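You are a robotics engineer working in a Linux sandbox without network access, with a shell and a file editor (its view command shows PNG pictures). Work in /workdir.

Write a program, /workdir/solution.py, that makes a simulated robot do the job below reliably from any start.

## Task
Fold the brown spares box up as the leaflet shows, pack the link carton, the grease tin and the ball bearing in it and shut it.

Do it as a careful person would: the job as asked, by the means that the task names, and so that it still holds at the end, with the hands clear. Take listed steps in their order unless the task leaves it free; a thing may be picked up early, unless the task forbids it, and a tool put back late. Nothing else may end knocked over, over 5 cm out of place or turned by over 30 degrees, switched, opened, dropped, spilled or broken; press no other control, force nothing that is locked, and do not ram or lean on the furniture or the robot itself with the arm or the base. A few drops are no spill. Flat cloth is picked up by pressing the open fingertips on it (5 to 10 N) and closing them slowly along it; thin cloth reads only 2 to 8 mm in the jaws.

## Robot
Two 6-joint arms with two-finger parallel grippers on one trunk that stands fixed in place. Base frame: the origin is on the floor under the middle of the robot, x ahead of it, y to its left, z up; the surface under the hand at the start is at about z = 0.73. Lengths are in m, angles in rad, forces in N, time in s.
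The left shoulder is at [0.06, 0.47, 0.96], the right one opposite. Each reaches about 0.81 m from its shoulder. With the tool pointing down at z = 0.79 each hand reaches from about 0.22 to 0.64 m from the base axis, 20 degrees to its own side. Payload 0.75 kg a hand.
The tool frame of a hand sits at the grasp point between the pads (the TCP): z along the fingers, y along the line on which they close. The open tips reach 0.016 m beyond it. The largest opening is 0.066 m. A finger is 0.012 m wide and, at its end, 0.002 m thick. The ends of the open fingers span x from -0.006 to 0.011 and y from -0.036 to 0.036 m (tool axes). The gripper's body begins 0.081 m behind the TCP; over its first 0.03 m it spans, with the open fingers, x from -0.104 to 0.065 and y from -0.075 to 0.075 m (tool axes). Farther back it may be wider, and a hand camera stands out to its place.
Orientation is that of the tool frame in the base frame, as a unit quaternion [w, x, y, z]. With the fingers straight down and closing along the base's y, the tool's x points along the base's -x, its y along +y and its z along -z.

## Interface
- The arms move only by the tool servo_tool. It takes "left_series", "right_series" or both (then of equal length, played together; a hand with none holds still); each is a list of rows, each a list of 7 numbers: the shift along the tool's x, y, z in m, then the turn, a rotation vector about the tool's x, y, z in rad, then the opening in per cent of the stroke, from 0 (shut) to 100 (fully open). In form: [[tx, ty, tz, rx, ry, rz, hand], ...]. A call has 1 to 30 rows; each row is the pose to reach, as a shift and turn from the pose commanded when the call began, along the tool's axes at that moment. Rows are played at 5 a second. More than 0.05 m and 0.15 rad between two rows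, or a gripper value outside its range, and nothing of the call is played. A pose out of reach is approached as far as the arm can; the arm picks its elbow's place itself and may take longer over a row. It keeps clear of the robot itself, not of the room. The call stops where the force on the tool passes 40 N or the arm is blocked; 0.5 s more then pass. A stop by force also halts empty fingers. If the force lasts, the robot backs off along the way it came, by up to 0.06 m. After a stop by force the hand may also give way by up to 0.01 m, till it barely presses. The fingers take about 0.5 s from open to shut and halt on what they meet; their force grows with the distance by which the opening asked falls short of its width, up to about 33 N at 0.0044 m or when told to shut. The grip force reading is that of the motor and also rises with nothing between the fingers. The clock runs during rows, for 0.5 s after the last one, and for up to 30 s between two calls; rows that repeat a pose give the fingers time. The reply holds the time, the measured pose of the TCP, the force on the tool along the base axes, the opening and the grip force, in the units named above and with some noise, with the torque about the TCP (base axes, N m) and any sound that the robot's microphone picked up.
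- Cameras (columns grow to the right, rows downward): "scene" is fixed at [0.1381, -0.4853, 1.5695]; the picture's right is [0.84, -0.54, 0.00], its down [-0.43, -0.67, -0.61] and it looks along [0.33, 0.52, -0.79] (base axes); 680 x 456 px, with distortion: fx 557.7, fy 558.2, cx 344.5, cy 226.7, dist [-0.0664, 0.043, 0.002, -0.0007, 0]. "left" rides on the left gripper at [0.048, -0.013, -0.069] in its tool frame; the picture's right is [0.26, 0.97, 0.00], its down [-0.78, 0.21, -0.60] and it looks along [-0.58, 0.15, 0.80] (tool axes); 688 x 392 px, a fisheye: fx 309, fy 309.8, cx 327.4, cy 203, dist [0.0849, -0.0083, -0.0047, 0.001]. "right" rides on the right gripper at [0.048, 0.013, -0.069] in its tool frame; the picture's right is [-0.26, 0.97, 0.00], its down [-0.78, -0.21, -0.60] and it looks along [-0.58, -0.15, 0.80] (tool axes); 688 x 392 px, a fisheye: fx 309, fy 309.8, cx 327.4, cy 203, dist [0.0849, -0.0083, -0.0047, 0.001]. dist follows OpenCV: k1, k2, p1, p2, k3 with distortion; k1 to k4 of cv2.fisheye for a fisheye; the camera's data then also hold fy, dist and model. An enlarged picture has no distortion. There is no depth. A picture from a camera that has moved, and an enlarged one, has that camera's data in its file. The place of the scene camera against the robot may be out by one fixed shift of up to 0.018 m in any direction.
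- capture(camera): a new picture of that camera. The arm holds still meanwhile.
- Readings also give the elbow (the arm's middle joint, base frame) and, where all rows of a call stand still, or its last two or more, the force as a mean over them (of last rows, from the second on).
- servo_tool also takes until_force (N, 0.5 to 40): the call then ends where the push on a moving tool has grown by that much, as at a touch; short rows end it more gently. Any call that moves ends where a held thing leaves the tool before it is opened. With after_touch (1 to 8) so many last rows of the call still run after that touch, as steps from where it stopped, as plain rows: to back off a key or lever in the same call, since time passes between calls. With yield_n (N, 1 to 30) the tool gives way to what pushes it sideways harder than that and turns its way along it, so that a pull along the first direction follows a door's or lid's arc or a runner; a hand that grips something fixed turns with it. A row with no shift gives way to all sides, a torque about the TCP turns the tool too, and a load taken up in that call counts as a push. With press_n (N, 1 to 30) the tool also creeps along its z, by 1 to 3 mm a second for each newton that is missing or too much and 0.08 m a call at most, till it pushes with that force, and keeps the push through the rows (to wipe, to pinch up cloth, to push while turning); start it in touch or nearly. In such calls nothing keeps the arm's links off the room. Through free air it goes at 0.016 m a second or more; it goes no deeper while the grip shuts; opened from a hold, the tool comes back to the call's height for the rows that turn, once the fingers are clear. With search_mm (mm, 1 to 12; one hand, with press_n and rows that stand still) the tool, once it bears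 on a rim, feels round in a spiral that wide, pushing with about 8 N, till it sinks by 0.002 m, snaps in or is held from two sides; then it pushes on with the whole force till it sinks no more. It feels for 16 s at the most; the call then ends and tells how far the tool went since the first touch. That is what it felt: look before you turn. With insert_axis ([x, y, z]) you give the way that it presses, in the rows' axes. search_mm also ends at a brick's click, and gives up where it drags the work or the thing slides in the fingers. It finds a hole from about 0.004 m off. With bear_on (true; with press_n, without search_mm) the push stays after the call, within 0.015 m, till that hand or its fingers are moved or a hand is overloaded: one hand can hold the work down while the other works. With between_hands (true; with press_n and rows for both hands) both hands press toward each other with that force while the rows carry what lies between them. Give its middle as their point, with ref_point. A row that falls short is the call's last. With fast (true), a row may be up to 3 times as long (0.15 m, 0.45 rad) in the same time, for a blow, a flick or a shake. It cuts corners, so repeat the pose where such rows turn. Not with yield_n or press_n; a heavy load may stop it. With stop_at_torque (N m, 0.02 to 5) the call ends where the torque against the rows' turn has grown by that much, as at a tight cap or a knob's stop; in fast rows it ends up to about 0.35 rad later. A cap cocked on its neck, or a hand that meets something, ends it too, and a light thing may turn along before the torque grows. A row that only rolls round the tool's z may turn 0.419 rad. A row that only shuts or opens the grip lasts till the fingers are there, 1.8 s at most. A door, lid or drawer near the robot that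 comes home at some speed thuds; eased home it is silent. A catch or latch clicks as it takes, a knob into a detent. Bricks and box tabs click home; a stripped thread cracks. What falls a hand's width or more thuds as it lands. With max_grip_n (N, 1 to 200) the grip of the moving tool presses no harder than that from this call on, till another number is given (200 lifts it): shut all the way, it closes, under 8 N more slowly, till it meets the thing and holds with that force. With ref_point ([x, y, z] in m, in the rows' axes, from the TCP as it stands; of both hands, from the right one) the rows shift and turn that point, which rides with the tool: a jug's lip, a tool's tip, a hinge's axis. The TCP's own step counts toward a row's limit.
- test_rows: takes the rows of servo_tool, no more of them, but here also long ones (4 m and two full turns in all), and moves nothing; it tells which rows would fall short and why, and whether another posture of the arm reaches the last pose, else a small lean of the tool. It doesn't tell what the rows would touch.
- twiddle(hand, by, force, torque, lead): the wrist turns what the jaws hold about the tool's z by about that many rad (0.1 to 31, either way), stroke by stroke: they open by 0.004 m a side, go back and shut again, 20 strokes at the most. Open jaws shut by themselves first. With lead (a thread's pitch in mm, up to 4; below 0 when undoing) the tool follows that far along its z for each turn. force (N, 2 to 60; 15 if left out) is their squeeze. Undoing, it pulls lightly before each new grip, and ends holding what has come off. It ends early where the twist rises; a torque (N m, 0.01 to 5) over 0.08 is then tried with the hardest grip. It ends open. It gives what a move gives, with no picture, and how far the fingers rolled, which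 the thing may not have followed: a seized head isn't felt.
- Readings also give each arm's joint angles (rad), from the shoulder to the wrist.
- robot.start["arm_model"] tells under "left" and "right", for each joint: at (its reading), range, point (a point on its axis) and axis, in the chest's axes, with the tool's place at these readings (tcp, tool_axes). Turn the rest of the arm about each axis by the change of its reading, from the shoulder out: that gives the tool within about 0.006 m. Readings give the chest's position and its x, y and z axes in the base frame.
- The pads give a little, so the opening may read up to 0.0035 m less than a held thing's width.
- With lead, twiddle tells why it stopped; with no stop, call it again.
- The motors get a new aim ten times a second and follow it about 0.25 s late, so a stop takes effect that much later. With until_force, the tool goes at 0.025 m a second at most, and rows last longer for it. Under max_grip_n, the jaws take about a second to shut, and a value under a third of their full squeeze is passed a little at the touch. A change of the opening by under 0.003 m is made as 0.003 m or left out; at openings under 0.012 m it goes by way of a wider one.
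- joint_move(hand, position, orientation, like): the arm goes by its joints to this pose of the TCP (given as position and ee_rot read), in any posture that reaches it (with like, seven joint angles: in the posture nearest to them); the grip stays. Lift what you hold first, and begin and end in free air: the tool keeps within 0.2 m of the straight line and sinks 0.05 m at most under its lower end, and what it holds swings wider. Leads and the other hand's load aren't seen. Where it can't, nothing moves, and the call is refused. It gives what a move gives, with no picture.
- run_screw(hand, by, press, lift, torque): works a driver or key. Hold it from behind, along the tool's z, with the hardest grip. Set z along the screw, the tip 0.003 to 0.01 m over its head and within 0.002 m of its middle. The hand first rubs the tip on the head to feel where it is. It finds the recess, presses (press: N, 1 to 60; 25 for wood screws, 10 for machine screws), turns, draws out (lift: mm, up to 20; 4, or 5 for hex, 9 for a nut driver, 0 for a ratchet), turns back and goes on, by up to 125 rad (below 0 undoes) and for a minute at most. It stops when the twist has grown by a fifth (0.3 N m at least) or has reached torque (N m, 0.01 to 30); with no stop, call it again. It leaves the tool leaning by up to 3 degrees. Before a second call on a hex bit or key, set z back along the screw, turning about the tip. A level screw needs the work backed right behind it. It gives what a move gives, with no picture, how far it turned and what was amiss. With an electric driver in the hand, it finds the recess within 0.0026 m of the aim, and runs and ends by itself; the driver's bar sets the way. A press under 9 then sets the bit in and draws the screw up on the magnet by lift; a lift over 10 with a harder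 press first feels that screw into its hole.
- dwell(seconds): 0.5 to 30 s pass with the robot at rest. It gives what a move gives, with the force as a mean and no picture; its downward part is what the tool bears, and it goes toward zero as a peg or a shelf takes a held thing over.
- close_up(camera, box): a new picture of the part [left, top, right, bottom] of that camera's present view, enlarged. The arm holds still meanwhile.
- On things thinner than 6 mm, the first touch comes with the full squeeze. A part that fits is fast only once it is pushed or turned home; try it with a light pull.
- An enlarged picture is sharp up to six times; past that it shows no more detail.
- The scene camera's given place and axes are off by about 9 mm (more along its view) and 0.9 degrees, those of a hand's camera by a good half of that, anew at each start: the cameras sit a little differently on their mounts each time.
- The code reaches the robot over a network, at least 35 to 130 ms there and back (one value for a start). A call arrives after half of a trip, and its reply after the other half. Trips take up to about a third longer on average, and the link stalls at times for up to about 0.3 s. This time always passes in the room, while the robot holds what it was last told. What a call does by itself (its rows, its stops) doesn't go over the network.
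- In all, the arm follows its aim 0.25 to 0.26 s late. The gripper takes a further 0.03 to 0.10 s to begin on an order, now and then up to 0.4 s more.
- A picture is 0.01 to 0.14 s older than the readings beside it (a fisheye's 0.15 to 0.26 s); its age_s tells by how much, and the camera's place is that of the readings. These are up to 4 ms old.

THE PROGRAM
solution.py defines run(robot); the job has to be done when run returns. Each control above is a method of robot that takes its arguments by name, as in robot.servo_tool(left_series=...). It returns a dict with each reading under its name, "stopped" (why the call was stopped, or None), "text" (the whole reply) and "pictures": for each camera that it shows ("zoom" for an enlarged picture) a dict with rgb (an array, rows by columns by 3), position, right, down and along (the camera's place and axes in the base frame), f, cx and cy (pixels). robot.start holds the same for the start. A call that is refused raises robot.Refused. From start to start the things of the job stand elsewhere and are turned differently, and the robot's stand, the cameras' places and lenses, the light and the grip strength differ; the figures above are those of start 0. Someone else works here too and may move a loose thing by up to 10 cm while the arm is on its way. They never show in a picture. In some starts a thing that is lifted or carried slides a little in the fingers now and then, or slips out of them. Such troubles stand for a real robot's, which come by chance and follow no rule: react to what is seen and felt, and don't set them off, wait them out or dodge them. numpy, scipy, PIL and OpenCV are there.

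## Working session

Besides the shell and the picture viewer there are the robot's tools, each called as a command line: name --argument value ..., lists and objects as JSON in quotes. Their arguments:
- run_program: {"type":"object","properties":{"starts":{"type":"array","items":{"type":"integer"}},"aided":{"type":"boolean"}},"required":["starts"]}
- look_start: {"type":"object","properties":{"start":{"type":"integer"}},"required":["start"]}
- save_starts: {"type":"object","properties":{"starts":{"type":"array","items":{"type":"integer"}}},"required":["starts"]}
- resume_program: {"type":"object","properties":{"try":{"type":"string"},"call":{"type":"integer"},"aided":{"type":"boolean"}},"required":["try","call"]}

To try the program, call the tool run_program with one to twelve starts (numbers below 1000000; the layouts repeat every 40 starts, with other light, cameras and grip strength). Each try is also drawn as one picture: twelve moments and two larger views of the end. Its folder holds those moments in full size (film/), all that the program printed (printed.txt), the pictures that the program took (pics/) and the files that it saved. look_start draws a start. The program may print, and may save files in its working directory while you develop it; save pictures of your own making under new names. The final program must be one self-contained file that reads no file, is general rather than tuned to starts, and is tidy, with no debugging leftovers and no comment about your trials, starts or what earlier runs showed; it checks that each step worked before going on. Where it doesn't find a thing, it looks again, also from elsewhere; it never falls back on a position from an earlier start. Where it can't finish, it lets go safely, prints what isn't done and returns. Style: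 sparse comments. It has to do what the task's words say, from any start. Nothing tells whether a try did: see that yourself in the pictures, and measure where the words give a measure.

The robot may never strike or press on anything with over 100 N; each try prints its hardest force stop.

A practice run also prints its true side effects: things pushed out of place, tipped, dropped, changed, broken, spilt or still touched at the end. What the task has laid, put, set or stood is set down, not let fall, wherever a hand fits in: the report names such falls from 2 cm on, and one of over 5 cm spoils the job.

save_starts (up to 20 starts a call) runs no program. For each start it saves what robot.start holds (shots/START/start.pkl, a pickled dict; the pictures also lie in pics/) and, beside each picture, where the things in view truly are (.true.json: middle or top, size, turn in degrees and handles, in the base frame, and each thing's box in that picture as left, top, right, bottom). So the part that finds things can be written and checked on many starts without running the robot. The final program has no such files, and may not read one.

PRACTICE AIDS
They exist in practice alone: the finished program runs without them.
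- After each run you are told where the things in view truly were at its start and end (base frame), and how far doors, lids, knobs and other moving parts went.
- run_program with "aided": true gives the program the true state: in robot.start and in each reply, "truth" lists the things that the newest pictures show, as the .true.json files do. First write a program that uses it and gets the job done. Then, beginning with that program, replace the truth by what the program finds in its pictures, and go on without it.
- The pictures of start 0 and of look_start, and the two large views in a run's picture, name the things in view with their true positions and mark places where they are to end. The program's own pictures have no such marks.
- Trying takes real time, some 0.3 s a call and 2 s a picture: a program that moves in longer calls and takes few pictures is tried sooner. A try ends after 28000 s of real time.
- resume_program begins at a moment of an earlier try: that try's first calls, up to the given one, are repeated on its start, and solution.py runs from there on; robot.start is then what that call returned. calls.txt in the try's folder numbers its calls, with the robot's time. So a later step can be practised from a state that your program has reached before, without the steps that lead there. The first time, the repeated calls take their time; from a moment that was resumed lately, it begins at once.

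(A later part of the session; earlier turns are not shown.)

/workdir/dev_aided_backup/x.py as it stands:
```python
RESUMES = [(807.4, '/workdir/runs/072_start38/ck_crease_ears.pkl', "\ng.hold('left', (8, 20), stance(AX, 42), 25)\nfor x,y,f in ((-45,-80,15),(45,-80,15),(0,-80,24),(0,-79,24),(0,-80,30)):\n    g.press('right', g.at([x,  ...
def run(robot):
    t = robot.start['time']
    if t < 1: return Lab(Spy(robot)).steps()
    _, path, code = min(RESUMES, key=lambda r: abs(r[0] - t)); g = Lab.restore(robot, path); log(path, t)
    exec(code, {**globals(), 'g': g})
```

```bash
cd /workdir; cat dev/lab.py dev/x.py mkx.py lg.sh
```

```text
import pickle, time, os, traceback
np.set_printoptions(suppress=True, linewidth=200)
NAMES = {'left side': 'side-', 'right side': 'side+', 'left front ear': 'fear-', 'right front ear': 'fear+', 'left back ear': 'bear-', 'right back ear': 'bear+',
         'front wall': 'front', 'wall top': 'top', 'inner wall': 'inner', 'back wall': 'back', 'lid': 'lid', 'lid flap': 'flap', 'left lid wing': 'wing-', 'right lid wing': 'wing+'}
PIVOTS = {'inner': (0, -143.3), 'top': (0, -136.6), 'front': (0, -86.6), 'back': (0, 86.6), 'lid': (0, 136.7), 'side+': (81.5, 0), 'side-': (-81.5, 0), 'fear+': (107.3, -83.2),
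          'fear-': (-107.3, -83.2), 'bear+': (107.3, 83.2), 'bear-': (-107.3, 83.2), 'wing+': (76.8, 218.3), 'wing-': (-76.8, 218.3)}
LOG = open('log.txt', 'a', buffering=1)
def log(*a): print(*a, file=LOG)

class Spy:
    """Development wrapper: counts calls and keeps the truth."""
    def __init__(self, robot):
        self._r, self.start, self.n, self.truth, self.fresh, self.file, self.t = robot, robot.start, 0, {}, {}, None, 0
        self.Refused, self.last = robot.Refused, robot.start
        self._note(robot.start)
    def _note(self, r):
        for t in r.get('truth') or []: self.truth[t['name']] = self.fresh[t['name']] = t
        for k, pic in (r.get('pictures') or {}).items():
            self.file = f'v{self.n:04d}_{k}'
            if self.n: cv2.imwrite(self.file + '.png', pic['rgb'][:, :, ::-1]); pickle.dump({a: b for a, b in pic.items() if a != 'rgb'}, open(self.file + '.pkl', 'wb'))
        self.t = r.get('time', self.t)
    def __getattr__(self, name):
        def call(**kw):
            r = getattr(self._r, name)(**kw); self.n += 1; self._note(r)
            for line in r['text'].split('\n'):
                if line and not re.match(r'(taken|time|stops so far|left_|right_|chest|.*joints allow|.*times; it has|.*picture|.*\.png)', line): log('  TEXT', self.n, line[:260])
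            if r.get('stopped') and 'left the tool' not in r['stopped']:
                for h in HANDS:
                    log('  STOP', h, 'before', self.last.get(h + '_position'), self.last.get(h + '_force'), 'after', r[h + '_position'], r[h + '_force'], r[h + '_joint angles'], np.round(kw.get(h + '_series', [[0]])[:3], 3).tolist())
            if 'left_position' in r: self.last = r
            return r
        return call

class Lab(Task):
    trace = ''; peeks = True; shown = {}
    def note(self, text): log(f'[{self.robot.n} {self.robot.t:.0f}s] {text}')
    @property
    def aided(self): return bool(self.robot.truth)
    def checkpoint(self, name, quiet=False):
        d = {k: v for k, v in self.__dict__.items() if k not in ('robot', 'reply', 'arms', 'cams')}
        d['_arms'] = {h: {k: (v.__dict__ if k in ('chain', 'lens') else v) for k, v in a.__dict__.items()} for h, a in self.arms.items()}
        d['_n'], d['_truth'] = self.robot.n, self.robot.truth
        pickle.dump(d, open(f'ck_{name}.pkl', 'wb')); quiet or self.note(f'=== checkpoint {name}')
    @classmethod
    def restore(cls, robot, path):
        d = pickle.load(open(path, 'rb')); g = cls.__new__(cls)
        def mk(c, dd):
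            o = c.__new__(c); o.__dict__.update(dd); return o
        g.__dict__.update({k: v for k, v in d.items() if k[0] != '_'})
        g.robot, g.reply = Spy(robot), robot.start
        g.robot.n = d['_n']; g.robot.truth = {**d['_truth'], **g.robot.truth}
        g.arms = {h: mk(Arm, {k: mk(Chain, v) if k == 'chain' else mk(Camera, v) if k == 'lens' else v for k, v in a.items()}) for h, a in d['_arms'].items()}
        for a in g.arms.values(): a.__dict__.setdefault('gentle', False)
        return g
    def scene_picture(self, centre, width):
        if 'scene_' not in self.__dict__:
            self.scene_ = {k: v for k, v in Camera(self.robot.capture(camera='scene')['pictures']['scene']).__dict__.items()}
        scene = Camera.__new__(Camera); scene.__dict__.update(self.scene_)
        rows, cols = scene.rgb.shape[:2]; u, v = scene.project(centre)
        w = min(width * scene.f[0] / np.linalg.norm(scene.T[:3, 3] - centre), cols) / 2; h = w * rows / cols
        u, v = np.clip(u, w, cols - w), np.clip(v, h, rows - h)
        self.robot.close_up(camera='scene', box=[int(u - w), int(v - h), int(u + w), int(v + h)])
    def read_truth(self):
        """True pose (refined from the pivots) and angles, from the freshest pictures."""
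        fresh = {NAMES[n[17:]]: t for n, t in self.robot.fresh.items() if n[17:] in NAMES}
        self.true_angles = A = {**getattr(self, 'true_angles', {}), **{n: t['now'] for n, t in fresh.items()}}
        b = self.robot.truth['brown spares box']; B = planar(*b['centre'][:2], b['yaw'])
        use = [n for n in fresh if n in PIVOTS]
        if len(use) > 4 and not b['tilt']:
            P = np.array([on_panel(n, *PIVOTS[n], A)[:2] for n in use]); Q = np.array([fresh[n]['pivot'][:2] for n in use])
            p, q = P - P.mean(0), Q - Q.mean(0); yaw = np.degrees(np.arctan2((p[:, 0] * q[:, 1] - p[:, 1] * q[:, 0]).sum(), (p * q).sum()))
            B = planar(*(Q.mean(0) - rot(UP, yaw)[:2, :2] @ P.mean(0)), yaw)
        self.__dict__.setdefault('gauge', self.box @ inv(B))
        return self.gauge @ B, A, [n for n in NAMES.values() if n not in fresh], b
    def report(self, tag, B, A, missing, b, before=None):
        d = inv(self.box if before is None else before) @ B
        changed = {n: v for n, v in A.items() if abs(v - self.shown.get(n, 0)) > 1.5}; self.shown = {**self.shown, **changed}
        self.note(f"  {tag} | " + ' '.join(f'{n}={v:.0f}' for n, v in sorted(changed.items())) + f" | off {d[0, 3] * 1000:.0f} {d[1, 3] * 1000:.0f} {yaw_of(d):.1f}"
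                  + (f" z{b['centre'][2] * 1000 - 731:.0f} tilt{b['tilt']}" if b['tilt'] or b['centre'][2] > 0.7325 else ''))
    def keep(self, kind, **kw):
        with open('views.pkl', 'ab') as f: pickle.dump(dict(kind=kind, n=self.robot.n, **kw), f)
    def hand_picture(self, hand):
        cam = super().hand_picture(hand); cam.meta = (self.robot.file, cam.T, self.arms[hand].mount, self.arms[hand].gap); self.cams = {**getattr(self, 'cams', {}), hand: cam.meta}; return cam
    def stow(self, *a):
        if 'gauge' not in self.__dict__:
            self.note(f'edges {np.round(self.edges, 3)} views {[(a, b, float(c)) for a, b, c in self.views if c > 5 or b < 100]}')
            if self.aided: self.robot.fresh = {}; self.scene_picture(apply(self.box, [0, 0.07, 0]), 0.5); self.read_truth()
            else: self.gauge = np.eye(4)
        super().stow(*a)
    def survey(self, focus=0):
        if self.aided: self.robot.fresh = {}; self.scene_picture(apply(self.box, [0, focus / 1000, 0.02]), 0.5); self.early = self.read_truth()[2]
        super().survey(focus); self.checkpoint(str(self.robot.n), True)
    def look(self, focus=0, hands=HANDS):
        self.robot.fresh, self.cams, before, hoped = {}, {}, (self.box, dict(self.angles)), dict(self.hoped)
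        try: super().look(focus, hands)
        finally:
            tag = f'look ({self.box[0, 3]:.3f} {self.box[1, 3]:.3f} {yaw_of(self.box):.0f})'
            if self.aided:
                t = list(self.read_truth()); t[2] = [n for n in t[2] if n in getattr(self, 'early', t[2])]; self.early = list(NAMES.values())
                A = {**t[1], 'bend': t[1].get('top', 0) + t[1].get('inner', 0)}; d = inv(t[0]) @ self.box
                wrong = ' '.join(f'{n}:{self.angles[n]:.0f}/{A[n]:.0f}' for n in self.loose if n in A and n not in t[2] and abs(A[n] - self.angles[n]) > 4.5)
                self.report(tag + (f' WRONG {wrong}' if wrong else '') + (f' POSE {(d[:2, 3] * 1000).round(1)} {yaw_of(d):.1f}' if stride(d, np.eye(4), 0.0035, 0.02) > 1 else ''), *t, before[0])
            else:
                t = (self.box, {n: a for n, a in self.angles.items() if n != 'bend'}, [], dict(tilt=0, centre=[0, 0, 0])); self.report(tag, *t, before[0])
            self.keep('box', cams=self.cams, before=before, hoped=hoped, loose=self.loose, box=t[0], angles=dict(t[1]), missing=t[2], focus=focus, aided=self.aided)
    def peek(self, tag='', h=None, k=0, size=0.4, at=(0, 0, 30)):
        if not (self.peeks and self.aided): return
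        self.robot.fresh = {}; self.scene_picture(apply(self.box, np.array(at) / 1000), size)
        self.report(f'peek {tag} ' + ('' if h is None else f"tip {self.tip(h, k).round(1)} F {self.arms[h].force} gap {self.arms[h].gap * 1000:.0f}"), *self.read_truth())
    def true_things(self):
        return {n: self.gauge @ planar(*t['centre'][:2], t['yaw']) for n, t in self.robot.fresh.items() if n in THINGS}
    def overview(self, *a):
        self.robot.fresh = {}; cam = super().overview(*a)
        if 'gauge' in self.__dict__: self.keep('things', cam=cam.meta, things=self.true_things(), box=self.box)
        return cam
    def find_things(self, names, *a):
        n = self.robot.n; super().find_things(names, *a)
        for name in names:
            if name in self.robot.truth:
                t = self.robot.truth[name]; d = (self.things[name] - self.gauge @ planar(*t['centre'][:2], 0))[:2, 3] * 1000
                if np.abs(d).max() > 8: self.note(f'WRONG {name} {d.round()} true {t["centre"]} tilt {t.get("tilt")}')
        if self.robot.n - n > 5: self.note(f'    found after {self.robot.n - n} calls')
    def hover(self, name, f):
        self.robot.fresh = {}; r = super().hover(name, f)
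        self.keep('thing', cam=self.cams['right'], name=name, things=self.true_things(), box=self.box)
        if r is None: self.note(f'MOVED? {name} from {self.things[name][:2, 3].round(3)} true {self.robot.truth.get(name, {}).get("centre")}')
        return r
    def play(self, paths, **kw):
        try: super().play(paths, **kw)
        finally:
            for h in paths:
                if h[0] in self.trace:
                    a = self.arms[h]; e = np.degrees(rotvec(a.goal[:3, :3].T @ a.pose()[:3, :3]))
                    f = lambda v: ','.join(f'{x:.1f}' for x in v)
                    log(f"     {self.robot.n}{h[0]} {f(self.tip(h, -1))} / {f(self.tip(h, 1))} g{a.gap * 1000:.1f}/{self.reply[h + '_grip_force']:.0f} F{','.join(f'{x:.0f}' for x in a.force)} d{','.join(f'{x:.0f}' for x in (a.pose() - a.goal)[:3, 3] * 1000)} r{f(e)}")
    def pry(self, *a, **k):
        self.trace = 'l'
        try: super().pry(*a, **k)
        finally: self.trace = ''
    def steps(self, first='begin', last='shut'):
        S = self.STEPS
        for step in S[S.index(first):S.index(last) + 1]:
            try:
                if step != 'begin': self.checkpoint(step)
                getattr(self, step)()
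            except (Trouble, self.robot.Refused) as e:
                self.note(f'FAILED {step}: {e}'); print('FAILED', step, e); return
            except Exception:
                traceback.print_exc(); return
        self.checkpoint('end'); print('done', self.robot.n, round(self.robot.t))
RESUMES = [(649.7, '/workdir/runs/078_start33/ck_fold_front.pkl', 'g.hoped=dict(bend=68); g.crease_inner(); g.survey()'), (681.4, '/workdir/runs/078_start2/ck_fold_front.pkl', 'g.hoped=dict(bend=68); g.crease_inner(); g.survey()'), (734.6, '/workdir/runs/078_start38/ck_fold_front.pkl', 'g.hoped=dict(bend=68); g.crease_inner(); g.survey()'), (378.4, '/workdir/runs/077_start7/ck_189.pkl', "g.hoped={'side+':25}; g.pry(*PRISING['side+']); g.survey()")]
def run(robot):
    t = robot.start['time']
    if t < 1: return Lab(Spy(robot)).steps()
    _, path, code = min(RESUMES, key=lambda r: abs(r[0] - t)); g = Lab.restore(robot, path); log(path, t)
    exec(code, {**globals(), 'g': g})
"""mkx.py run:checkpoint[:code] ... -> dev/x.py that resumes each; whole runs use steps()."""
import sys,pickle,os,re
rows=[]
for a in sys.argv[1:]:
    run,ck,*code=a.split(':',2); path=f'/workdir/runs/{run}/ck_{ck}.pkl'; n=pickle.load(open(path,'rb'))['_n']
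    t=float([l for l in open(f'runs/{run}/calls.txt') if l.split()[0]==str(n)][0].split()[1])
    rows.append((t,path,code[0] if code else f"g.steps('{ck}')")); print(run,'call',n,'t',t)
open('dev/x.py','w').write(f'''RESUMES = {rows!r}
def run(robot):
    t = robot.start['time']
    if t < 1: return Lab(Spy(robot)).steps()
    _, path, code = min(RESUMES, key=lambda r: abs(r[0] - t)); g = Lab.restore(robot, path); log(path, t)
    exec(code, {{**globals(), 'g': g}})
''')
os.system('./mk.sh lab x')
#!/bin/sh
grep -v '^     [0-9]*[lr] ' /workdir/runs/$1/log.txt | grep -v 'shove\| rake ' | sed 's/the commanded pose is now the measured one//; s/(the readings are from after the stop)//; s/ ???* | off/ | off/' | cut -c1-${2:-170}
```

```bash
cd /workdir; cat dev/core.py dev/model.py dev/kin.py dev/calib.py
```

```text
import heapq
import re

import numpy as np
import cv2
from scipy.spatial import ConvexHull
from scipy.spatial.transform import Rotation as Rot

UP = np.array([0.0, 0.0, 1.0])
TIP = 0.016


def unit(v):
    v = np.asarray(v, float)
    return v / np.linalg.norm(v)


def frame(R=None, p=(0, 0, 0)):
    T = np.eye(4)
    if R is not None:
        T[:3, :3] = R
    T[:3, 3] = p
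    return T


def rot(axis, deg):
    return Rot.from_rotvec(unit(axis) * np.radians(deg)).as_matrix()


def inv(T):
    return frame(T[:3, :3].T, -T[:3, :3].T @ T[:3, 3])


def apply(T, pts):
    return np.asarray(pts, float) @ T[:3, :3].T + T[:3, 3]


def rotvec(R):
    return Rot.from_matrix(R).as_rotvec()


def axes(z, y):
    """Tool axes with the fingers along z, closing as nearly as possible along y."""
    z = unit(z)
    y = unit(np.asarray(y, float) - z * np.dot(y, z))
    return np.column_stack([np.cross(y, z), y, z])


def blend(A, B, s):
    R = A[:3, :3] @ Rot.from_rotvec(s * rotvec(A[:3, :3].T @ B[:3, :3])).as_matrix()
    return frame(R, (1 - s) * A[:3, 3] + s * B[:3, 3])


def planar(x, y, yaw, z=0.73):
    return frame(rot(UP, yaw), (x, y, z))


def read_pose(reply, hand):
    w, x, y, z = reply[hand + '_ee_rot']
    return frame(Rot.from_quat([x, y, z, w]).as_matrix(), reply[hand + '_position'])


class Camera:
    def __init__(self, pic):
        self.rgb = pic['rgb']
        R = np.column_stack([pic['right'], pic['down'], pic['along']]).astype(float)
        self.T = frame(Rot.from_matrix(R).as_matrix(), pic['position'])
        self.f = np.array([pic['f'], pic.get('fy', pic['f'])], float)
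        self.c = np.array([pic['cx'], pic['cy']], float)
        self.model = pic.get('model')
        self.dist = np.array(pic.get('dist', []), float)

    def pixels(self, P):
        """Pixels of points given in the camera's axes."""
        P = np.asarray(P, float)
        x, y, z = P[..., 0], P[..., 1], P[..., 2]
        k = self.dist
        if self.model == 'fisheye':
            r = np.maximum(np.hypot(x, y), 1e-9)
            t = np.minimum(np.arctan2(r, z), 1.55)
            s = t * (1 + t**2 * (k[0] + t**2 * (k[1] + t**2 * (k[2] + t**2 * k[3])))) / r
            u, v = x * s, y * s
        else:
            z = np.maximum(z, 1e-3)
            u, v = x / z, y / z
            if len(k):
                r2 = np.minimum(u * u + v * v, 2.0)
                s = 1 + r2 * (k[0] + r2 * (k[1] + r2 * k[4]))
                u, v = (u * s + 2 * k[2] * u * v + k[3] * (r2 + 2 * u * u),
                        v * s + k[2] * (r2 + 2 * v * v) + 2 * k[3] * u * v)
        return np.stack([u, v], -1) * self.f + self.c

    def project(self, P):
        return self.pixels(apply(inv(self.T), P))

    def rays(self, px):
        """Unit rays in the base frame through these pixels."""
        px = np.asarray(px, float).reshape(-1, 2)
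        n = (px - self.c) / self.f
        if self.model == 'fisheye':
            k = self.dist
            r = np.maximum(np.linalg.norm(n, axis=1), 1e-9)
            t = r.copy()
            for _ in range(12):
                t = r / (1 + t**2 * (k[0] + t**2 * (k[1] + t**2 * (k[2] + t**2 * k[3]))))
            d = np.column_stack([n * (np.sin(t) / r)[:, None], np.cos(t)])
        else:
            if len(self.dist):
                n = cv2.undistortPoints(n[:, None], np.eye(3), self.dist)[:, 0]
            d = np.column_stack([n, np.ones(len(n))])
            d /= np.linalg.norm(d, axis=1)[:, None]
        return d @ self.T[:3, :3].T

    def on_plane(self, px, z):
        d = self.rays(px)
        return self.T[:3, 3] + d * ((z - self.T[2, 3]) / np.minimum(d[:, 2], -1e-6))[:, None]
TABLE = 0.73
CARD = 3.0


def card_panels():
    """Panels of the blank in mm: parent, hinge point, hinge axis, outline, and which of its edges are cut."""
    P = {
        'base': (None, (0, 0), (1, 0), [(-81.5, -86.6), (81.5, -86.6), (81.5, 86.6), (-81.5, 86.6)], []),
        'front': ('base', (0, -86.6), (-1, 0), [(-82, -136.6), (82, -136.6), (82, -86.6), (-82, -86.6)], [1, 3]),
        'top': ('front', (0, -136.6), (-1, 0), [(-78.5, -143.3), (78.5, -143.3), (78.5, -136.6), (-78.5, -136.6)], []),
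        'inner': ('top', (0, -143.3), (-1, 0),
                  [(-75.7, -190), (-62, -190), (-60, -192.9), (-29, -192.9), (-27, -190), (27, -190), (29, -192.9),
                   (60, -192.9), (62, -190), (75.7, -190), (78.3, -143.3), (-78.3, -143.3)], [2, 4, 6, 9, 11]),
        'back': ('base', (0, 86.6), (1, 0), [(-81.5, 86.6), (81.5, 86.6), (81.5, 136.7), (-81.5, 136.7)], [1, 3]),
        'lid': ('back', (0, 136.7), (1, 0), [(-77, 136.7), (77, 136.7), (77, 300), (-77, 300)], []),
        'flap': ('lid', (0, 300), (1, 0), [(-71.5, 300), (71.5, 300), (60.3, 340), (-60.3, 340)], [1, 2, 3]),
    }
    half = {
        'side': ('base', (81.5, 0), (0, -1), [(81.5, -83.2), (131.6, -83.2), (131.6, 83.2), (81.5, 83.2)], [1]),
        'fear': ('side', (0, -83.2), (-1, 0), [(83.5, -141.8), (119.5, -141.8), (129.6, -121), (129.6, -83.2), (83.5, -83.2)], [0, 1, 2]),
        'bear': ('side', (0, 83.2), (1, 0), [(84.5, 83.2), (129.5, 83.2), (129.5, 120.7), (119.5, 141.1), (84.5, 141.1)], [1, 2, 3]),
        'wing': ('lid', (77, 0), (0, -1), [(77, 142.6), (89.9, 147.5), (101.7, 159.6), (109.9, 172.2), (118.6, 189.4),
                                           (118.6, 276), (77, 292.3)], [0, 1, 2, 3, 4, 5]),
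    }
    for name, (parent, at, axis, outline, cut) in half.items():
        for s in '+-':
            k = 1 if s == '+' else -1
            P[name + s] = (parent + s if parent in half else parent, (k * at[0], at[1]), (axis[0], k * axis[1]),
                           [(k * x, y) for x, y in outline], cut)
    return P


PANELS = card_panels()
SLOTS = [[(k * 26.3, -81.2), (k * 63, -81.2), (k * 63, -76.4), (k * 26.3, -76.4)] for k in (1, -1)]


def panel_frames(angles):
    """For each panel, the transform from its place in the flat blank to the box frame (m). Angles may be arrays."""
    F = {}
    for name, (parent, at, axis, _, _) in PANELS.items():
        a = np.radians(angles.get(name, 0.0))[..., None, None]
        K = np.zeros((4, 4))
        K[:3, :3] = np.cross(np.eye(3), [*axis, 0])
        K[:3, 3] = -K[:3, :3] @ [*at, CARD / 2] / 1000
        F[name] = F.get(parent, np.eye(4)) @ (np.eye(4) + np.sin(a) * K + (1 - np.cos(a)) * (K @ K))
    return F


def on_panel(name, x, y, angles, z=CARD / 2):
    return apply(panel_frames(angles)[name], np.array([x, y, z]) / 1000)


def edge_samples(spacing=6.0):
    """Points along the cut edges: panel name, place and outward normal in the flat blank."""
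    out = []
    loops = [(n, p[3], p[4], 1) for n, p in PANELS.items()] + [('base', s, [0, 1, 2, 3], -1) for s in SLOTS]
    for name, outline, cut, sense in loops:
        V = np.array(outline, float)
        area = np.sum(V[:, 0] * np.roll(V[:, 1], -1) - V[:, 1] * np.roll(V[:, 0], -1))
        for i in cut:
            a, b = V[i], V[(i + 1) % len(V)]
            length = np.linalg.norm(b - a)
            n = np.array([b[1] - a[1], a[0] - b[0]]) / length * np.sign(area) * sense
            m = max(1, int(round(length / spacing)))
            out += [(name, a + (b - a) * (k + 0.5) / m, n, sense < 0) for k in range(m)]
    return (np.array([o[0] for o in out]), np.array([o[1] for o in out]), np.array([o[2] for o in out]),
            np.array([o[3] for o in out]))


CARTON, TIN, BEARING = 'link carton', 'grease tin', 'ball bearing'
HEIGHT = 0.018
THINGS = {TIN: dict(size=(0.052, 0.052), grip=16, spot=(-34, -22)),
          BEARING: dict(size=(0.047, 0.047), grip=20, spot=(35, -23)),
          CARTON: dict(size=(0.072, 0.042), grip=8, spot=(0, 38))}
class Chain:
    """One arm's six joints, from the robot's own description."""

    def __init__(self, start, hand):
        m = start['arm_model'][hand]
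        self.used = [i for i, a in enumerate(m['axis']) if np.any(a)]
        chest = frame(np.array(start['chest axes'], float).T, start['chest position'])
        self.at = np.array(m['at'])[self.used]
        self.range = np.array(m['range'])[self.used]
        self.point = apply(chest, np.array(m['point'])[self.used])
        self.axis = np.array([unit(chest[:3, :3] @ m['axis'][i]) for i in self.used])
        self.tool = chest @ frame(Rot.from_matrix(np.array(m['tool_axes']).T).as_matrix(), m['tcp'])
        self.shoulder = self.point[1]

    def forward(self, q):
        """Tool pose, and each joint's point and axis."""
        T = np.eye(4)
        points, dirs = np.zeros((2, 6, 3))
        for i in range(6):
            points[i], dirs[i] = T[:3, :3] @ self.point[i] + T[:3, 3], T[:3, :3] @ self.axis[i]
            R = cv2.Rodrigues(self.axis[i] * (q[i] - self.at[i]))[0]
            T = T @ frame(R, self.point[i] - R @ self.point[i])
        return T @ self.tool, points, dirs

    def jacobian(self, q):
        T, points, dirs = self.forward(q)
        return T, np.vstack([np.cross(dirs, T[:3, 3] - points).T, dirs.T])

    def weight(self, q):
        """About the torque that the arm's own weight puts on each joint."""
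        T, P, D = self.forward(q)
        parts = (((P[1] + P[2]) / 2, 7.8, 1), ((P[2] + P[4]) / 2, 8.8, 3), (0.6 * P[4] + 0.4 * T[:3, 3], 10.8, 5))
        return sum((np.cross(c - P, [0, 0, -w]) * D).sum(1) * (np.arange(6) <= last) for c, w, last in parts)

    def solve(self, goal, q):
        """Joint angles near q for this pose, and what is missing (m, with 0.2 m a radian)."""
        q = np.array(q, float)
        w = np.array([1, 1, 1, 0.2, 0.2, 0.2])
        for _ in range(40):
            T, J = self.jacobian(q)
            e = np.r_[goal[:3, 3] - T[:3, 3], cv2.Rodrigues(goal[:3, :3] @ T[:3, :3].T)[0][:, 0]] * w
            if np.linalg.norm(e) < 2e-4:
                break
            J = J * w[:, None]
            d = np.linalg.solve(J.T @ J + 1e-4 * np.eye(6), J.T @ e)
            q = np.clip(q + d * min(1, 0.3 / np.abs(d).max()), self.range[:, 0] + 0.03, self.range[:, 1] - 0.03)
            q[2] = max(q[2], 0.25)
        return q, np.linalg.norm(e)
PARK = {h: frame(axes(DOWN, [0, 1, 0]), [0.27, 0.52 * k, 1.0]) for h, k in zip(HANDS, (1, -1))}


def yaw_of(T):
    return np.degrees(np.arctan2(T[1, 0], T[0, 0]))


def watch_pose(arm, target, offset):
    """The pose that shows the hand camera a point from this offset, in the part of the picture above the fingers."""
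    offset = np.asarray(offset, float)
    aim = arm.mount[:3, :3] @ [0, -0.27, 0.96]
    R = axes(-offset, np.cross(DOWN, offset)) @ axes(aim, AY).T
    return frame(R, target + offset - R @ arm.mount[:3, 3])


def view_poses(arm, box, count):
    """Reachable poses in free air that show the hand camera much of the blank, with the wrist's angles well spread."""
    rng = np.random.default_rng(0)
    cam = arm.lens
    hidden = finger_shadow(cam, arm.mount, STROKE).astype(np.float32)
    outline = apply(box, np.column_stack([EDGES[1] / 1000, np.zeros(len(EDGES[1]))]))
    body = [[x, y, z] for x in (-0.105, 0.065) for y in (-0.075, 0.075) for z in (-0.08, -0.13)] + [[0, 0, -0.24]]
    found = []
    for _ in range(4000):
        roll = rng.uniform(-1.6, 1.6)
        R = axes([rng.uniform(-0.5, 0.8), rng.uniform(-0.9, 0.9), -1], [np.sin(roll), np.cos(roll), 0])
        T = frame(R, [rng.uniform(0.25, 0.5), box[1, 3] + rng.uniform(-0.22, 0.3), rng.uniform(0.82, 0.92)])
        P = apply(T, body)
        if (P[:, 0].min() < 0.2 and P[:, 2].min() < 0.88) or P[:, 0].max() > 0.55:
            continue
        if np.linalg.norm(apply(T, [0, 0, -0.2]) - arm.chain.shoulder) > 0.58:
            continue
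        uv = cam.pixels(apply(inv(T @ arm.mount), outline))
        if np.sum(in_picture(cam, uv, 25) & (sample(hidden, uv[None])[0] < 0.5)) < 140:
            continue
        q, miss = arm.chain.solve(T, arm.q)
        if miss < 1e-3 and q[4] > 0.55 and abs(q[3]) < 1.0 and abs(q[5]) < 2.3:
            found.append((T, q))
            if len(found) == 50:
                break
    if len(found) < count:
        raise Trouble(f'the {arm.hand} hand finds no good views of the blank')
    Q = np.array([q for _, q in found]) * [2, 1.5, 1, 1.2, 1, 0.6]
    chosen = [int(np.argmin(np.linalg.norm(Q - Q.mean(0), axis=1)))]
    while len(chosen) < count:
        chosen.append(int(np.argmax(np.linalg.norm(Q[:, None] - Q[chosen], axis=2).min(1))))
    return [found[i][0] for i in chosen[:1] + sorted(chosen[1:], key=lambda i: Q[i, 5])]


def solve_calibration(rig, views, mounts, box):
    """Joint offsets, camera mounts and the blank's place that explain all views of it."""
    views = [v for v in views if v['points'] >= 60]
    if not views:
        return box

    def unpack(x):
        parts = {h: (x[3 + 12 * i:9 + 12 * i], mounts[h] @ nudge(x[9 + 12 * i:15 + 12 * i])) for i, h in enumerate(HANDS)}
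        return box @ planar(x[0], x[1], np.degrees(x[2]), 0), parts

    def residual(x):
        B, parts = unpack(x)
        out = []
        for v in views:
            offset, mount = parts[v['hand']]
            D = inv(v['T']) @ inv(rig.arms[v['hand']].chain.forward(v['q'] + offset)[0] @ mount) @ B
            out.append(v['weight'] @ np.r_[D[:3, 3], cv2.Rodrigues(D[:3, :3])[0][:, 0]])
        return np.concatenate(out)

    prior = np.r_[0.03, 0.03, 0.05, ([0.025, 0.02, 0.02, 0.05, 0.05, 0.05] + [0.001] * 3 + [0.005] * 3) * 2]
    x = np.zeros(27)
    for scale in (12, 4, 2):
        x, _ = gauss_newton(residual, x, prior, scale, 2)
    B, parts = unpack(x)
    for h, (offset, mount) in parts.items():
        rig.arms[h].offset, rig.arms[h].mount = offset, mount
    for v, r in zip(views, residual(x).reshape(-1, 6)):
        v['miss'] = np.linalg.norm(r)
    return B


def fit_view(rig, view, box, search):
    arm, cam = rig.arms[view['hand']], view['cam']
    cam.T = arm.chain.forward(view['q'] + arm.offset)[0] @ arm.mount
    hidden = finger_shadow(cam, arm.mount, STROKE)
    if search:
        place, _ = search_blank(cam, box[:2, 3], 0.07, yaw_of(box) + np.arange(-8, 9, 2))
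        T, cov, n = fit_flat(cam, inv(cam.T) @ planar(*place), hidden)
    else:
        T, cov, n = fit_flat(cam, inv(cam.T) @ box, hidden, (5, 3, 2))
    if n >= view.get('points', 0) * 0.9:
        view.update(T=T, points=n, miss=np.inf)
        if n:
            view['weight'] = np.linalg.cholesky(np.linalg.inv(2 * cov + np.diag([3e-4] * 3 + [1e-3] * 3) ** 2)).T


def spot_blank(rig):
    """The flat blank's rough place, from the scene camera or else from a hand's."""
    for hand in (None, *HANDS):
        if hand:
            offset = [-0.1, 0.2 if hand == 'left' else -0.2, 0.3]
            rig.move(hand, watch_pose(rig.arms[hand], np.array([0.42, 0.16, TABLE]), offset), hold=1)
            cam = rig.hand_picture(hand)
            rig.move(hand, PARK[hand])
        else:
            cam = Camera(rig.robot.capture(camera='scene')['pictures']['scene'])
        place, score = search_blank(cam, (0.42, 0.1), 0.25, range(-50, 51, 2))
        if score > 0.3:
            return planar(*place)
    raise Trouble('the blank is not in view')


def calibrate(rig):
    """Finds the blank and learns from it where the hands and their cameras truly are."""
    rig.play({h: [(PARK[h], STROKE, None)] for h in HANDS}, step=0.035)
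    for h in HANDS:
        rig.anchor(h)
    for _ in range(3):
        box, views, mounts = spot_blank(rig), [], dict(MOUNT)
        for h, arm in rig.arms.items():
            fits = []
            for T in view_poses(arm, box, 8):
                rig.move(h, T, step=0.035, turn=0.12, hold=1)
                view = dict(hand=h, cam=rig.hand_picture(h), q=arm.q)
                if not fits or max(f[1] for f in fits) < 0.97:
                    fits.append(fit_mount(view['cam'], h, arm.gap))
                    arm.mount = mounts[h] = max(fits, key=lambda f: f[1])[0]
                fit_view(rig, view, box, True)
                views.append(view)
            rig.move(h, PARK[h], step=0.035, turn=0.12)
        for _ in range(2):
            box = solve_calibration(rig, views, mounts, box)
            for view in views:
                fit_view(rig, view, box, False)
        box = solve_calibration(rig, views, mounts, box)
        rig.views = [(v['hand'][0], v['points'], round(v['miss'], 1)) for v in views]
        agreed = all(sum(v['miss'] < 8 for v in views if v['hand'] == h) >= 6 for h in HANDS)
        for arm in rig.arms.values():
            arm.offset = arm.offset * agreed
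            arm.goal = arm.pose()
        if agreed:
            return box
    raise Trouble('the views of the blank do not agree')
```

```bash
cd /workdir; cat dev/vision.py dev/things.py
```

```text
MOUNT = {h: frame(Rot.from_matrix([[0.2565 * k, -0.7755, -0.5769], [0.9665, 0.2059 * k, 0.1529 * k],
                                   [0.0, -0.5968, 0.8024]]).as_matrix(), (0.0477, -0.0126 * k, -0.0697))
         for h, k in (('left', 1), ('right', -1))}
EDGES = edge_samples()


def chroma(rgb):
    im = cv2.blur(rgb, (3, 3)).astype(np.float32) + 2
    return np.log(im[..., 0] / im[..., 1]), np.log(im[..., 2] / im[..., 1]), im.mean(2)


def card_mask(rgb):
    """Pixels of the card's colour, and of the table's."""
    a, b, v = chroma(rgb)
    seed = (a > 0.1) & (a < 0.45) & (a - b > 0.38) & (a - b < 0.9) & (v > 50)
    if seed.sum() < 50:
        return seed, a < -0.06
    a0, b0, v0 = np.median(a[seed]), np.median(b[seed]), np.median(v[seed])
    card = (np.hypot((a - a0) * 1.3, b - b0) < 0.14) & (v > 0.3 * v0)
    return card, (a < a0 - 0.25) & (b < b0 + 0.3) & (v > 0.25 * v0)


def sample(img, uv):
    uv = uv.astype(np.float32)
    flat = uv.reshape(-1, uv.shape[-2], 2)
    out = cv2.remap(img, flat[..., 0], flat[..., 1], cv2.INTER_LINEAR, borderMode=cv2.BORDER_REPLICATE)
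    return out.reshape(uv.shape[:-1] + img.shape[2:])


def in_picture(cam, uv, margin=3):
    h, w = cam.rgb.shape[:2]
    ok = (uv[..., 0] > margin) & (uv[..., 1] > margin) & (uv[..., 0] < w - 1 - margin) & (uv[..., 1] < h - 1 - margin)
    if cam.model == 'fisheye':
        ok &= np.linalg.norm((uv - cam.c) / cam.f, axis=-1) < 1.12
    return ok


def steepest(profiles, steps):
    """Place and size of the steepest fall of each profile."""
    g = -np.gradient(profiles, axis=1) / (steps[1] - steps[0])
    j = np.clip(g.argmax(1), 1, len(steps) - 2)
    i = np.arange(len(j))
    lo, mid, hi = g[i, j - 1], g[i, j], g[i, j + 1]
    d = np.clip(0.5 * (lo - hi) / np.minimum(lo - 2 * mid + hi, -1e-6), -1, 1)
    return steps[j] + d * (steps[1] - steps[0]), mid * ((j > 1) & (j < len(steps) - 2))


def gauss_newton(residual, x, prior, scale, rounds=4, centre=None):
    """Robust least squares; prior holds the standard deviation of each parameter about centre."""
    x = np.array(x, float)
    prior = np.asarray(prior, float)
    centre = np.zeros(len(x)) if centre is None else centre
    for _ in range(rounds):
        r = residual(x)
        J = np.column_stack([(residual(x + d) - r) / d.sum() for d in np.diag(np.minimum(prior, 0.1) * 1e-3)])
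        w = 1 / (1 + (r / scale) ** 2) / scale**2
        H = J.T @ (J * w[:, None]) + np.diag(prior**-2.0)
        x -= np.linalg.solve(H, J.T @ (w * r) + (x - centre) / prior**2)
    return x, np.linalg.inv(H)


def nudge(x):
    return frame(Rot.from_rotvec(x[3:6]).as_matrix(), x[:3])


def fit_mount(cam, hand, gap):
    """The hand camera's pose in the tool frame, from the outline of the fingertips against the card."""
    A, B, S = [], [], []
    for k in (-1, 1):
        g = gap * 500
        a, b, c = np.array([[8.2, g + 2.1, 16], [8.2, g - 0.15, 16], [-1.5, g - 0.15, 16]])
        for p, q in ((a + 40 * np.array([0.213, 0.394, -1]), a), (b, c), (c, c + 40 * np.array([-0.349, 0.093, -1]))):
            for t in np.linspace(0.15, 0.85, 9):
                A.append((p + (q - p) * t) * [1, k, 1] / 1000)
                B.append((q - p) * [1, k, 1] / 1e5)
                S.append(k)
    A, B, S = np.array(A), np.array(B), np.array(S)
    grey = cv2.GaussianBlur(np.sqrt(cam.rgb.astype(np.float32).mean(2)), (0, 0), 0.7)

    def outline(x):
        E = inv(MOUNT[hand] @ nudge(x))
        u = cam.pixels(apply(E, A))
        t = cam.pixels(apply(E, A + B)) - u
        t /= np.linalg.norm(t, axis=1)[:, None]
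        return u, np.column_stack([-t[:, 1], t[:, 0]]) * S[:, None]

    def contrast(x):
        u, n = outline(x)
        v = sample(grey, u[:, None] + np.array([-4.0, 4.0])[None, :, None] * n[:, None])
        return np.clip(v[:, 1] - v[:, 0], -2, 3).sum()

    grid = np.arange(-0.012, 0.0121, 0.0015)
    x = max((np.array([a, b, c, 0, 0, 0]) for a in grid for b in grid for c in grid[::3]), key=contrast)
    for reach in (8, 5, 3, 3):
        u, n = outline(x)
        steps = np.linspace(-reach, reach, 4 * reach + 1)
        at, size = steepest(-sample(grey, u[:, None] + steps[None, :, None] * n[:, None]) ** 2, steps)
        seen, ok = u + at[:, None] * n, size > 6
        x, _ = gauss_newton(lambda x: ((seen - outline(x)[0]) * n).sum(1) * ok, x, [0.005] * 3 + [0.007] * 3, reach / 6)
    miss = np.abs(((seen - outline(x)[0]) * n).sum(1))
    return MOUNT[hand] @ nudge(x), np.mean(ok & (miss < 0.7))


def search_blank(cam, centre, reach, yaws):
    """Coarse place (x, y, yaw) of the flat blank in a picture, and the share of it that matches."""
    cell = 0.004
    card, table = card_mask(cam.rgb)
    n = int((reach + 0.38) / cell)
    gy, gx = np.meshgrid(np.arange(-n, n + 1) * cell + centre[1], np.arange(-n, n + 1) * cell + centre[0])
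    local = apply(inv(cam.T), np.stack([gx, gy, np.full_like(gx, TABLE + 0.003)], -1))
    uv = cam.pixels(local)
    seen = in_picture(cam, uv) & (local[..., 2] > 0.02)
    top = sample(card.astype(np.float32) - table, uv) * seen
    m = int(0.38 / cell)
    best = (-1e9,)
    for yaw in yaws:
        shape = np.zeros((2 * m + 1, 2 * m + 1), np.uint8)
        for p in PANELS.values():
            q = np.array(p[3]) / 1000 @ rot(UP, yaw)[:2, :2].T / cell + m
            cv2.fillPoly(shape, [np.round(q[:, ::-1] * 8).astype(np.int32)], 1, shift=3)
        ring = cv2.dilate(shape, np.ones((11, 11), np.uint8)) - shape
        score = cv2.matchTemplate(top, shape.astype(np.float32) - ring, cv2.TM_CCORR)
        i, j = np.unravel_index(score.argmax(), score.shape)
        if score[i, j] > best[0]:
            best = (score[i, j], gx[i + m, 0], gy[0, j + m], yaw, score[i, j] / (shape.sum() + ring.sum()))
    return best[1:4], best[4]


def finger_shadow(cam, mount, gap):
    """The pixels of a hand camera that its own fingers hide."""
    mask = np.zeros(cam.rgb.shape[:2], np.uint8)
    for k in (-1, 1):
        V = finger_hull(gap, k)
        t = np.linspace(0, 1, 8)[:, None, None, None]
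        P = (V[:, None] * t + V[None] * (1 - t)).reshape(-1, 3)
        uv = cam.pixels(apply(inv(mount), P))
        cv2.fillConvexPoly(mask, cv2.convexHull(uv.astype(np.int32)), 1)
    return cv2.dilate(mask, np.ones((9, 9), np.uint8)) > 0


def finger_hull(gap, k):
    g = gap * 500
    rings = [(16, -1.5, 8.2, -0.2, 2.1), (-38, -23, 23, 4.5, 23), (-52, -31, 33, 6, 25.5), (-62, -31, 33, 6.5, 25.5)]
    return np.array([(x, k * (g + y), z) for z, x0, x1, y0, y1 in rings for x in (x0, x1) for y in (y0, y1)]) / 1000


def edge_points(angles, eye):
    """The cut edges in the box frame, on the face that is turned to the eye: points, outward normals, tangents."""
    names, xy, nxy, _ = EDGES
    F = panel_frames(angles)
    P, N, D = np.zeros((3, len(names), 3))
    for name, T in F.items():
        k = names == name
        mid = apply(T, np.column_stack([xy[k], np.full(k.sum(), CARD / 2)]) / 1000)
        facing = np.sign((eye - mid) @ T[:3, 2])[:, None]
        P[k] = mid + facing * T[:3, 2] * CARD / 2000
        N[k] = nxy[k] @ T[:3, :2].T
        D[k] = np.cross(N[k], T[:3, 2])
    return P, N, D


def fit_flat(cam, T, hidden=None, reaches=(14, 8, 5, 3, 2), prior=(0.03, 0.1)):
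    """Refines T, the flat blank's pose in the camera's axes. Gives the pose, its covariance and the edge points that agree."""
    card, _ = card_mask(cam.rgb)
    card = cv2.blur(card.astype(np.float32), (3, 3))
    red = cv2.GaussianBlur(cam.rgb[..., 0].astype(np.float32), (0, 0), 0.7)
    P, N, D = edge_points({}, inv(T)[:3, 3])
    slot = EDGES[3]
    x = np.zeros(6)
    for reach in reaches:
        Tx = T @ nudge(x)
        u = cam.pixels(apply(Tx, P))
        t = cam.pixels(apply(Tx, P + D * 1e-4)) - u
        t /= np.linalg.norm(t, axis=1)[:, None]
        n = np.column_stack([-t[:, 1], t[:, 0]])
        scale = ((cam.pixels(apply(Tx, P + N * 1e-3)) - u) * n).sum(1)
        n *= np.sign(scale)[:, None]
        px = np.maximum(np.abs(scale) * reach, 3.0)
        steps = np.linspace(-1, 1, 41)
        uv = u[:, None] + steps[None, :, None] * (n * px[:, None])[:, None]
        inside = sample(card, uv)
        at, size = steepest(inside if reach > 5 else sample(red, uv), steps)
        ok = in_picture(cam, uv).all(1) & (apply(Tx, P)[:, 2] > 0.02) & (inside[:, :3].mean(1) > 0.5) & (size > 0)
        ok &= np.where(slot, reach <= 3, inside[:, -3:].mean(1) < 0.5)
        if hidden is not None:
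            ok &= sample(hidden.astype(np.float32), uv).max(1) < 0.5
        if ok.sum() < 12:
            return Tx, None, 0
        seen = (u + n * (at * px)[:, None])[ok]

        def miss(x):
            return ((seen - cam.pixels(apply(T @ nudge(x), P[ok]))) * n[ok]).sum(1)

        x, cov = gauss_newton(miss, x, [prior[0]] * 3 + [prior[1]] * 3, max(0.6, np.median(px[ok]) / 6))
    cam.marks = (seen, np.abs(miss(x)))
    return T @ nudge(x), cov, int(np.sum(np.abs(miss(x)) < 1.0))
def top_view(cam, image, x, y, height):
    """An image as it would lie on a level plane, at the points of a grid, and where the camera sees that plane."""
    uv = cam.project(np.stack([*np.meshgrid(x, y, indexing='ij'), np.full((len(x), len(y)), TABLE + height)], -1))
    return sample(image.astype(np.float32), uv), in_picture(cam, uv) & (sample(cam.hidden.astype(np.float32), uv) < 0.5)


def outlines(mask):
    return cv2.findContours(np.ascontiguousarray(mask, np.uint8), cv2.RETR_EXTERNAL, cv2.CHAIN_APPROX_SIMPLE)[0]


def filled(mask):
    mask = cv2.morphologyEx(np.ascontiguousarray(mask, np.uint8), cv2.MORPH_CLOSE, np.ones((3, 3)))
    return cv2.drawContours(mask, outlines(mask), -1, 1, cv2.FILLED)


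def find_bearing(cam, x, y):
    a, b, v = chroma(cam.rgb)
    grey = np.clip(1.5 - np.hypot(a - 0.03, b) / 0.2, 0, 1)
    light, shown = top_view(cam, np.log(cam.rgb.mean(2) + 20), x, y, HEIGHT)
    r = np.hypot(*np.mgrid[-23:24, -23:24])
    ring = ((r > 10) & (r < 23.2)).astype(np.float32)
    steel = cv2.GaussianBlur(((r < 13) | (r > 20.3)).astype(np.float32), (0, 0), 1)
    steel = (steel - np.average(steel, weights=ring)) * ring

    def mean(image, weights=ring):
        return cv2.filter2D(image.astype(np.float32), -1, (weights / ring.sum()).astype(np.float32))

    spread = np.sqrt(np.maximum(mean(light**2) - mean(light) ** 2, 0) + 0.003)
    score = mean(light, steel) / spread / np.sqrt(np.average(steel**2, weights=ring))
    score *= (mean(shown) > 0.85) * (mean(top_view(cam, grey, x, y, HEIGHT)[0]) > 0.4)
    i, j = np.unravel_index(score.argmax(), score.shape)
    return planar(x[i], y[j], 0) if score[i, j] > 0.55 else None


def find_thing(cam, name, near, right):
    """Where a thing lies on the table, if the picture shows all of it."""
    x, y = np.arange(near - 0.03, near + 0.5, 0.001), np.arange(right - 0.03, 0.3, 0.001)
    if name == BEARING:
        return find_bearing(cam, x, y)
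    a, b, v = chroma(cam.rgb)
    table = card_mask(cam.rgb)[1] & ~cam.hidden
    a0, b0, v0 = (np.median(c[table]) for c in (a, b, v)) if table.any() else (-0.2, -0.2, 100)
    colour = (v > 0.2 * v0) * ((b0 - b) * (a > a0 + 0.15) / 3.5 if name == CARTON else a0 - a)
    views = [np.multiply(*top_view(cam, colour, x, y, height)).T for height in (0.002, HEIGHT)]
    best, size = (6, None), np.array(THINGS[name]['size']) * 1000
    for level in (0.08, 0.12, 0.18):
        for outline in outlines(filled(views[0] > level) & filled(views[1] > level)):
            (i, j), (length, width), yaw = cv2.minAreaRect(outline)
            miss = np.abs(np.sort([length, width])[::-1] + 1 - size).max()
            fill = cv2.contourArea(outline) / max(length * width, 1)
            if miss < best[0] and abs(fill - (0.95 if name == CARTON else 0.78)) < 0.11:
                best = (miss, planar(x[0] + i / 1000, y[0] + j / 1000, yaw + 90 * (length < width)))
    return best[1]
```

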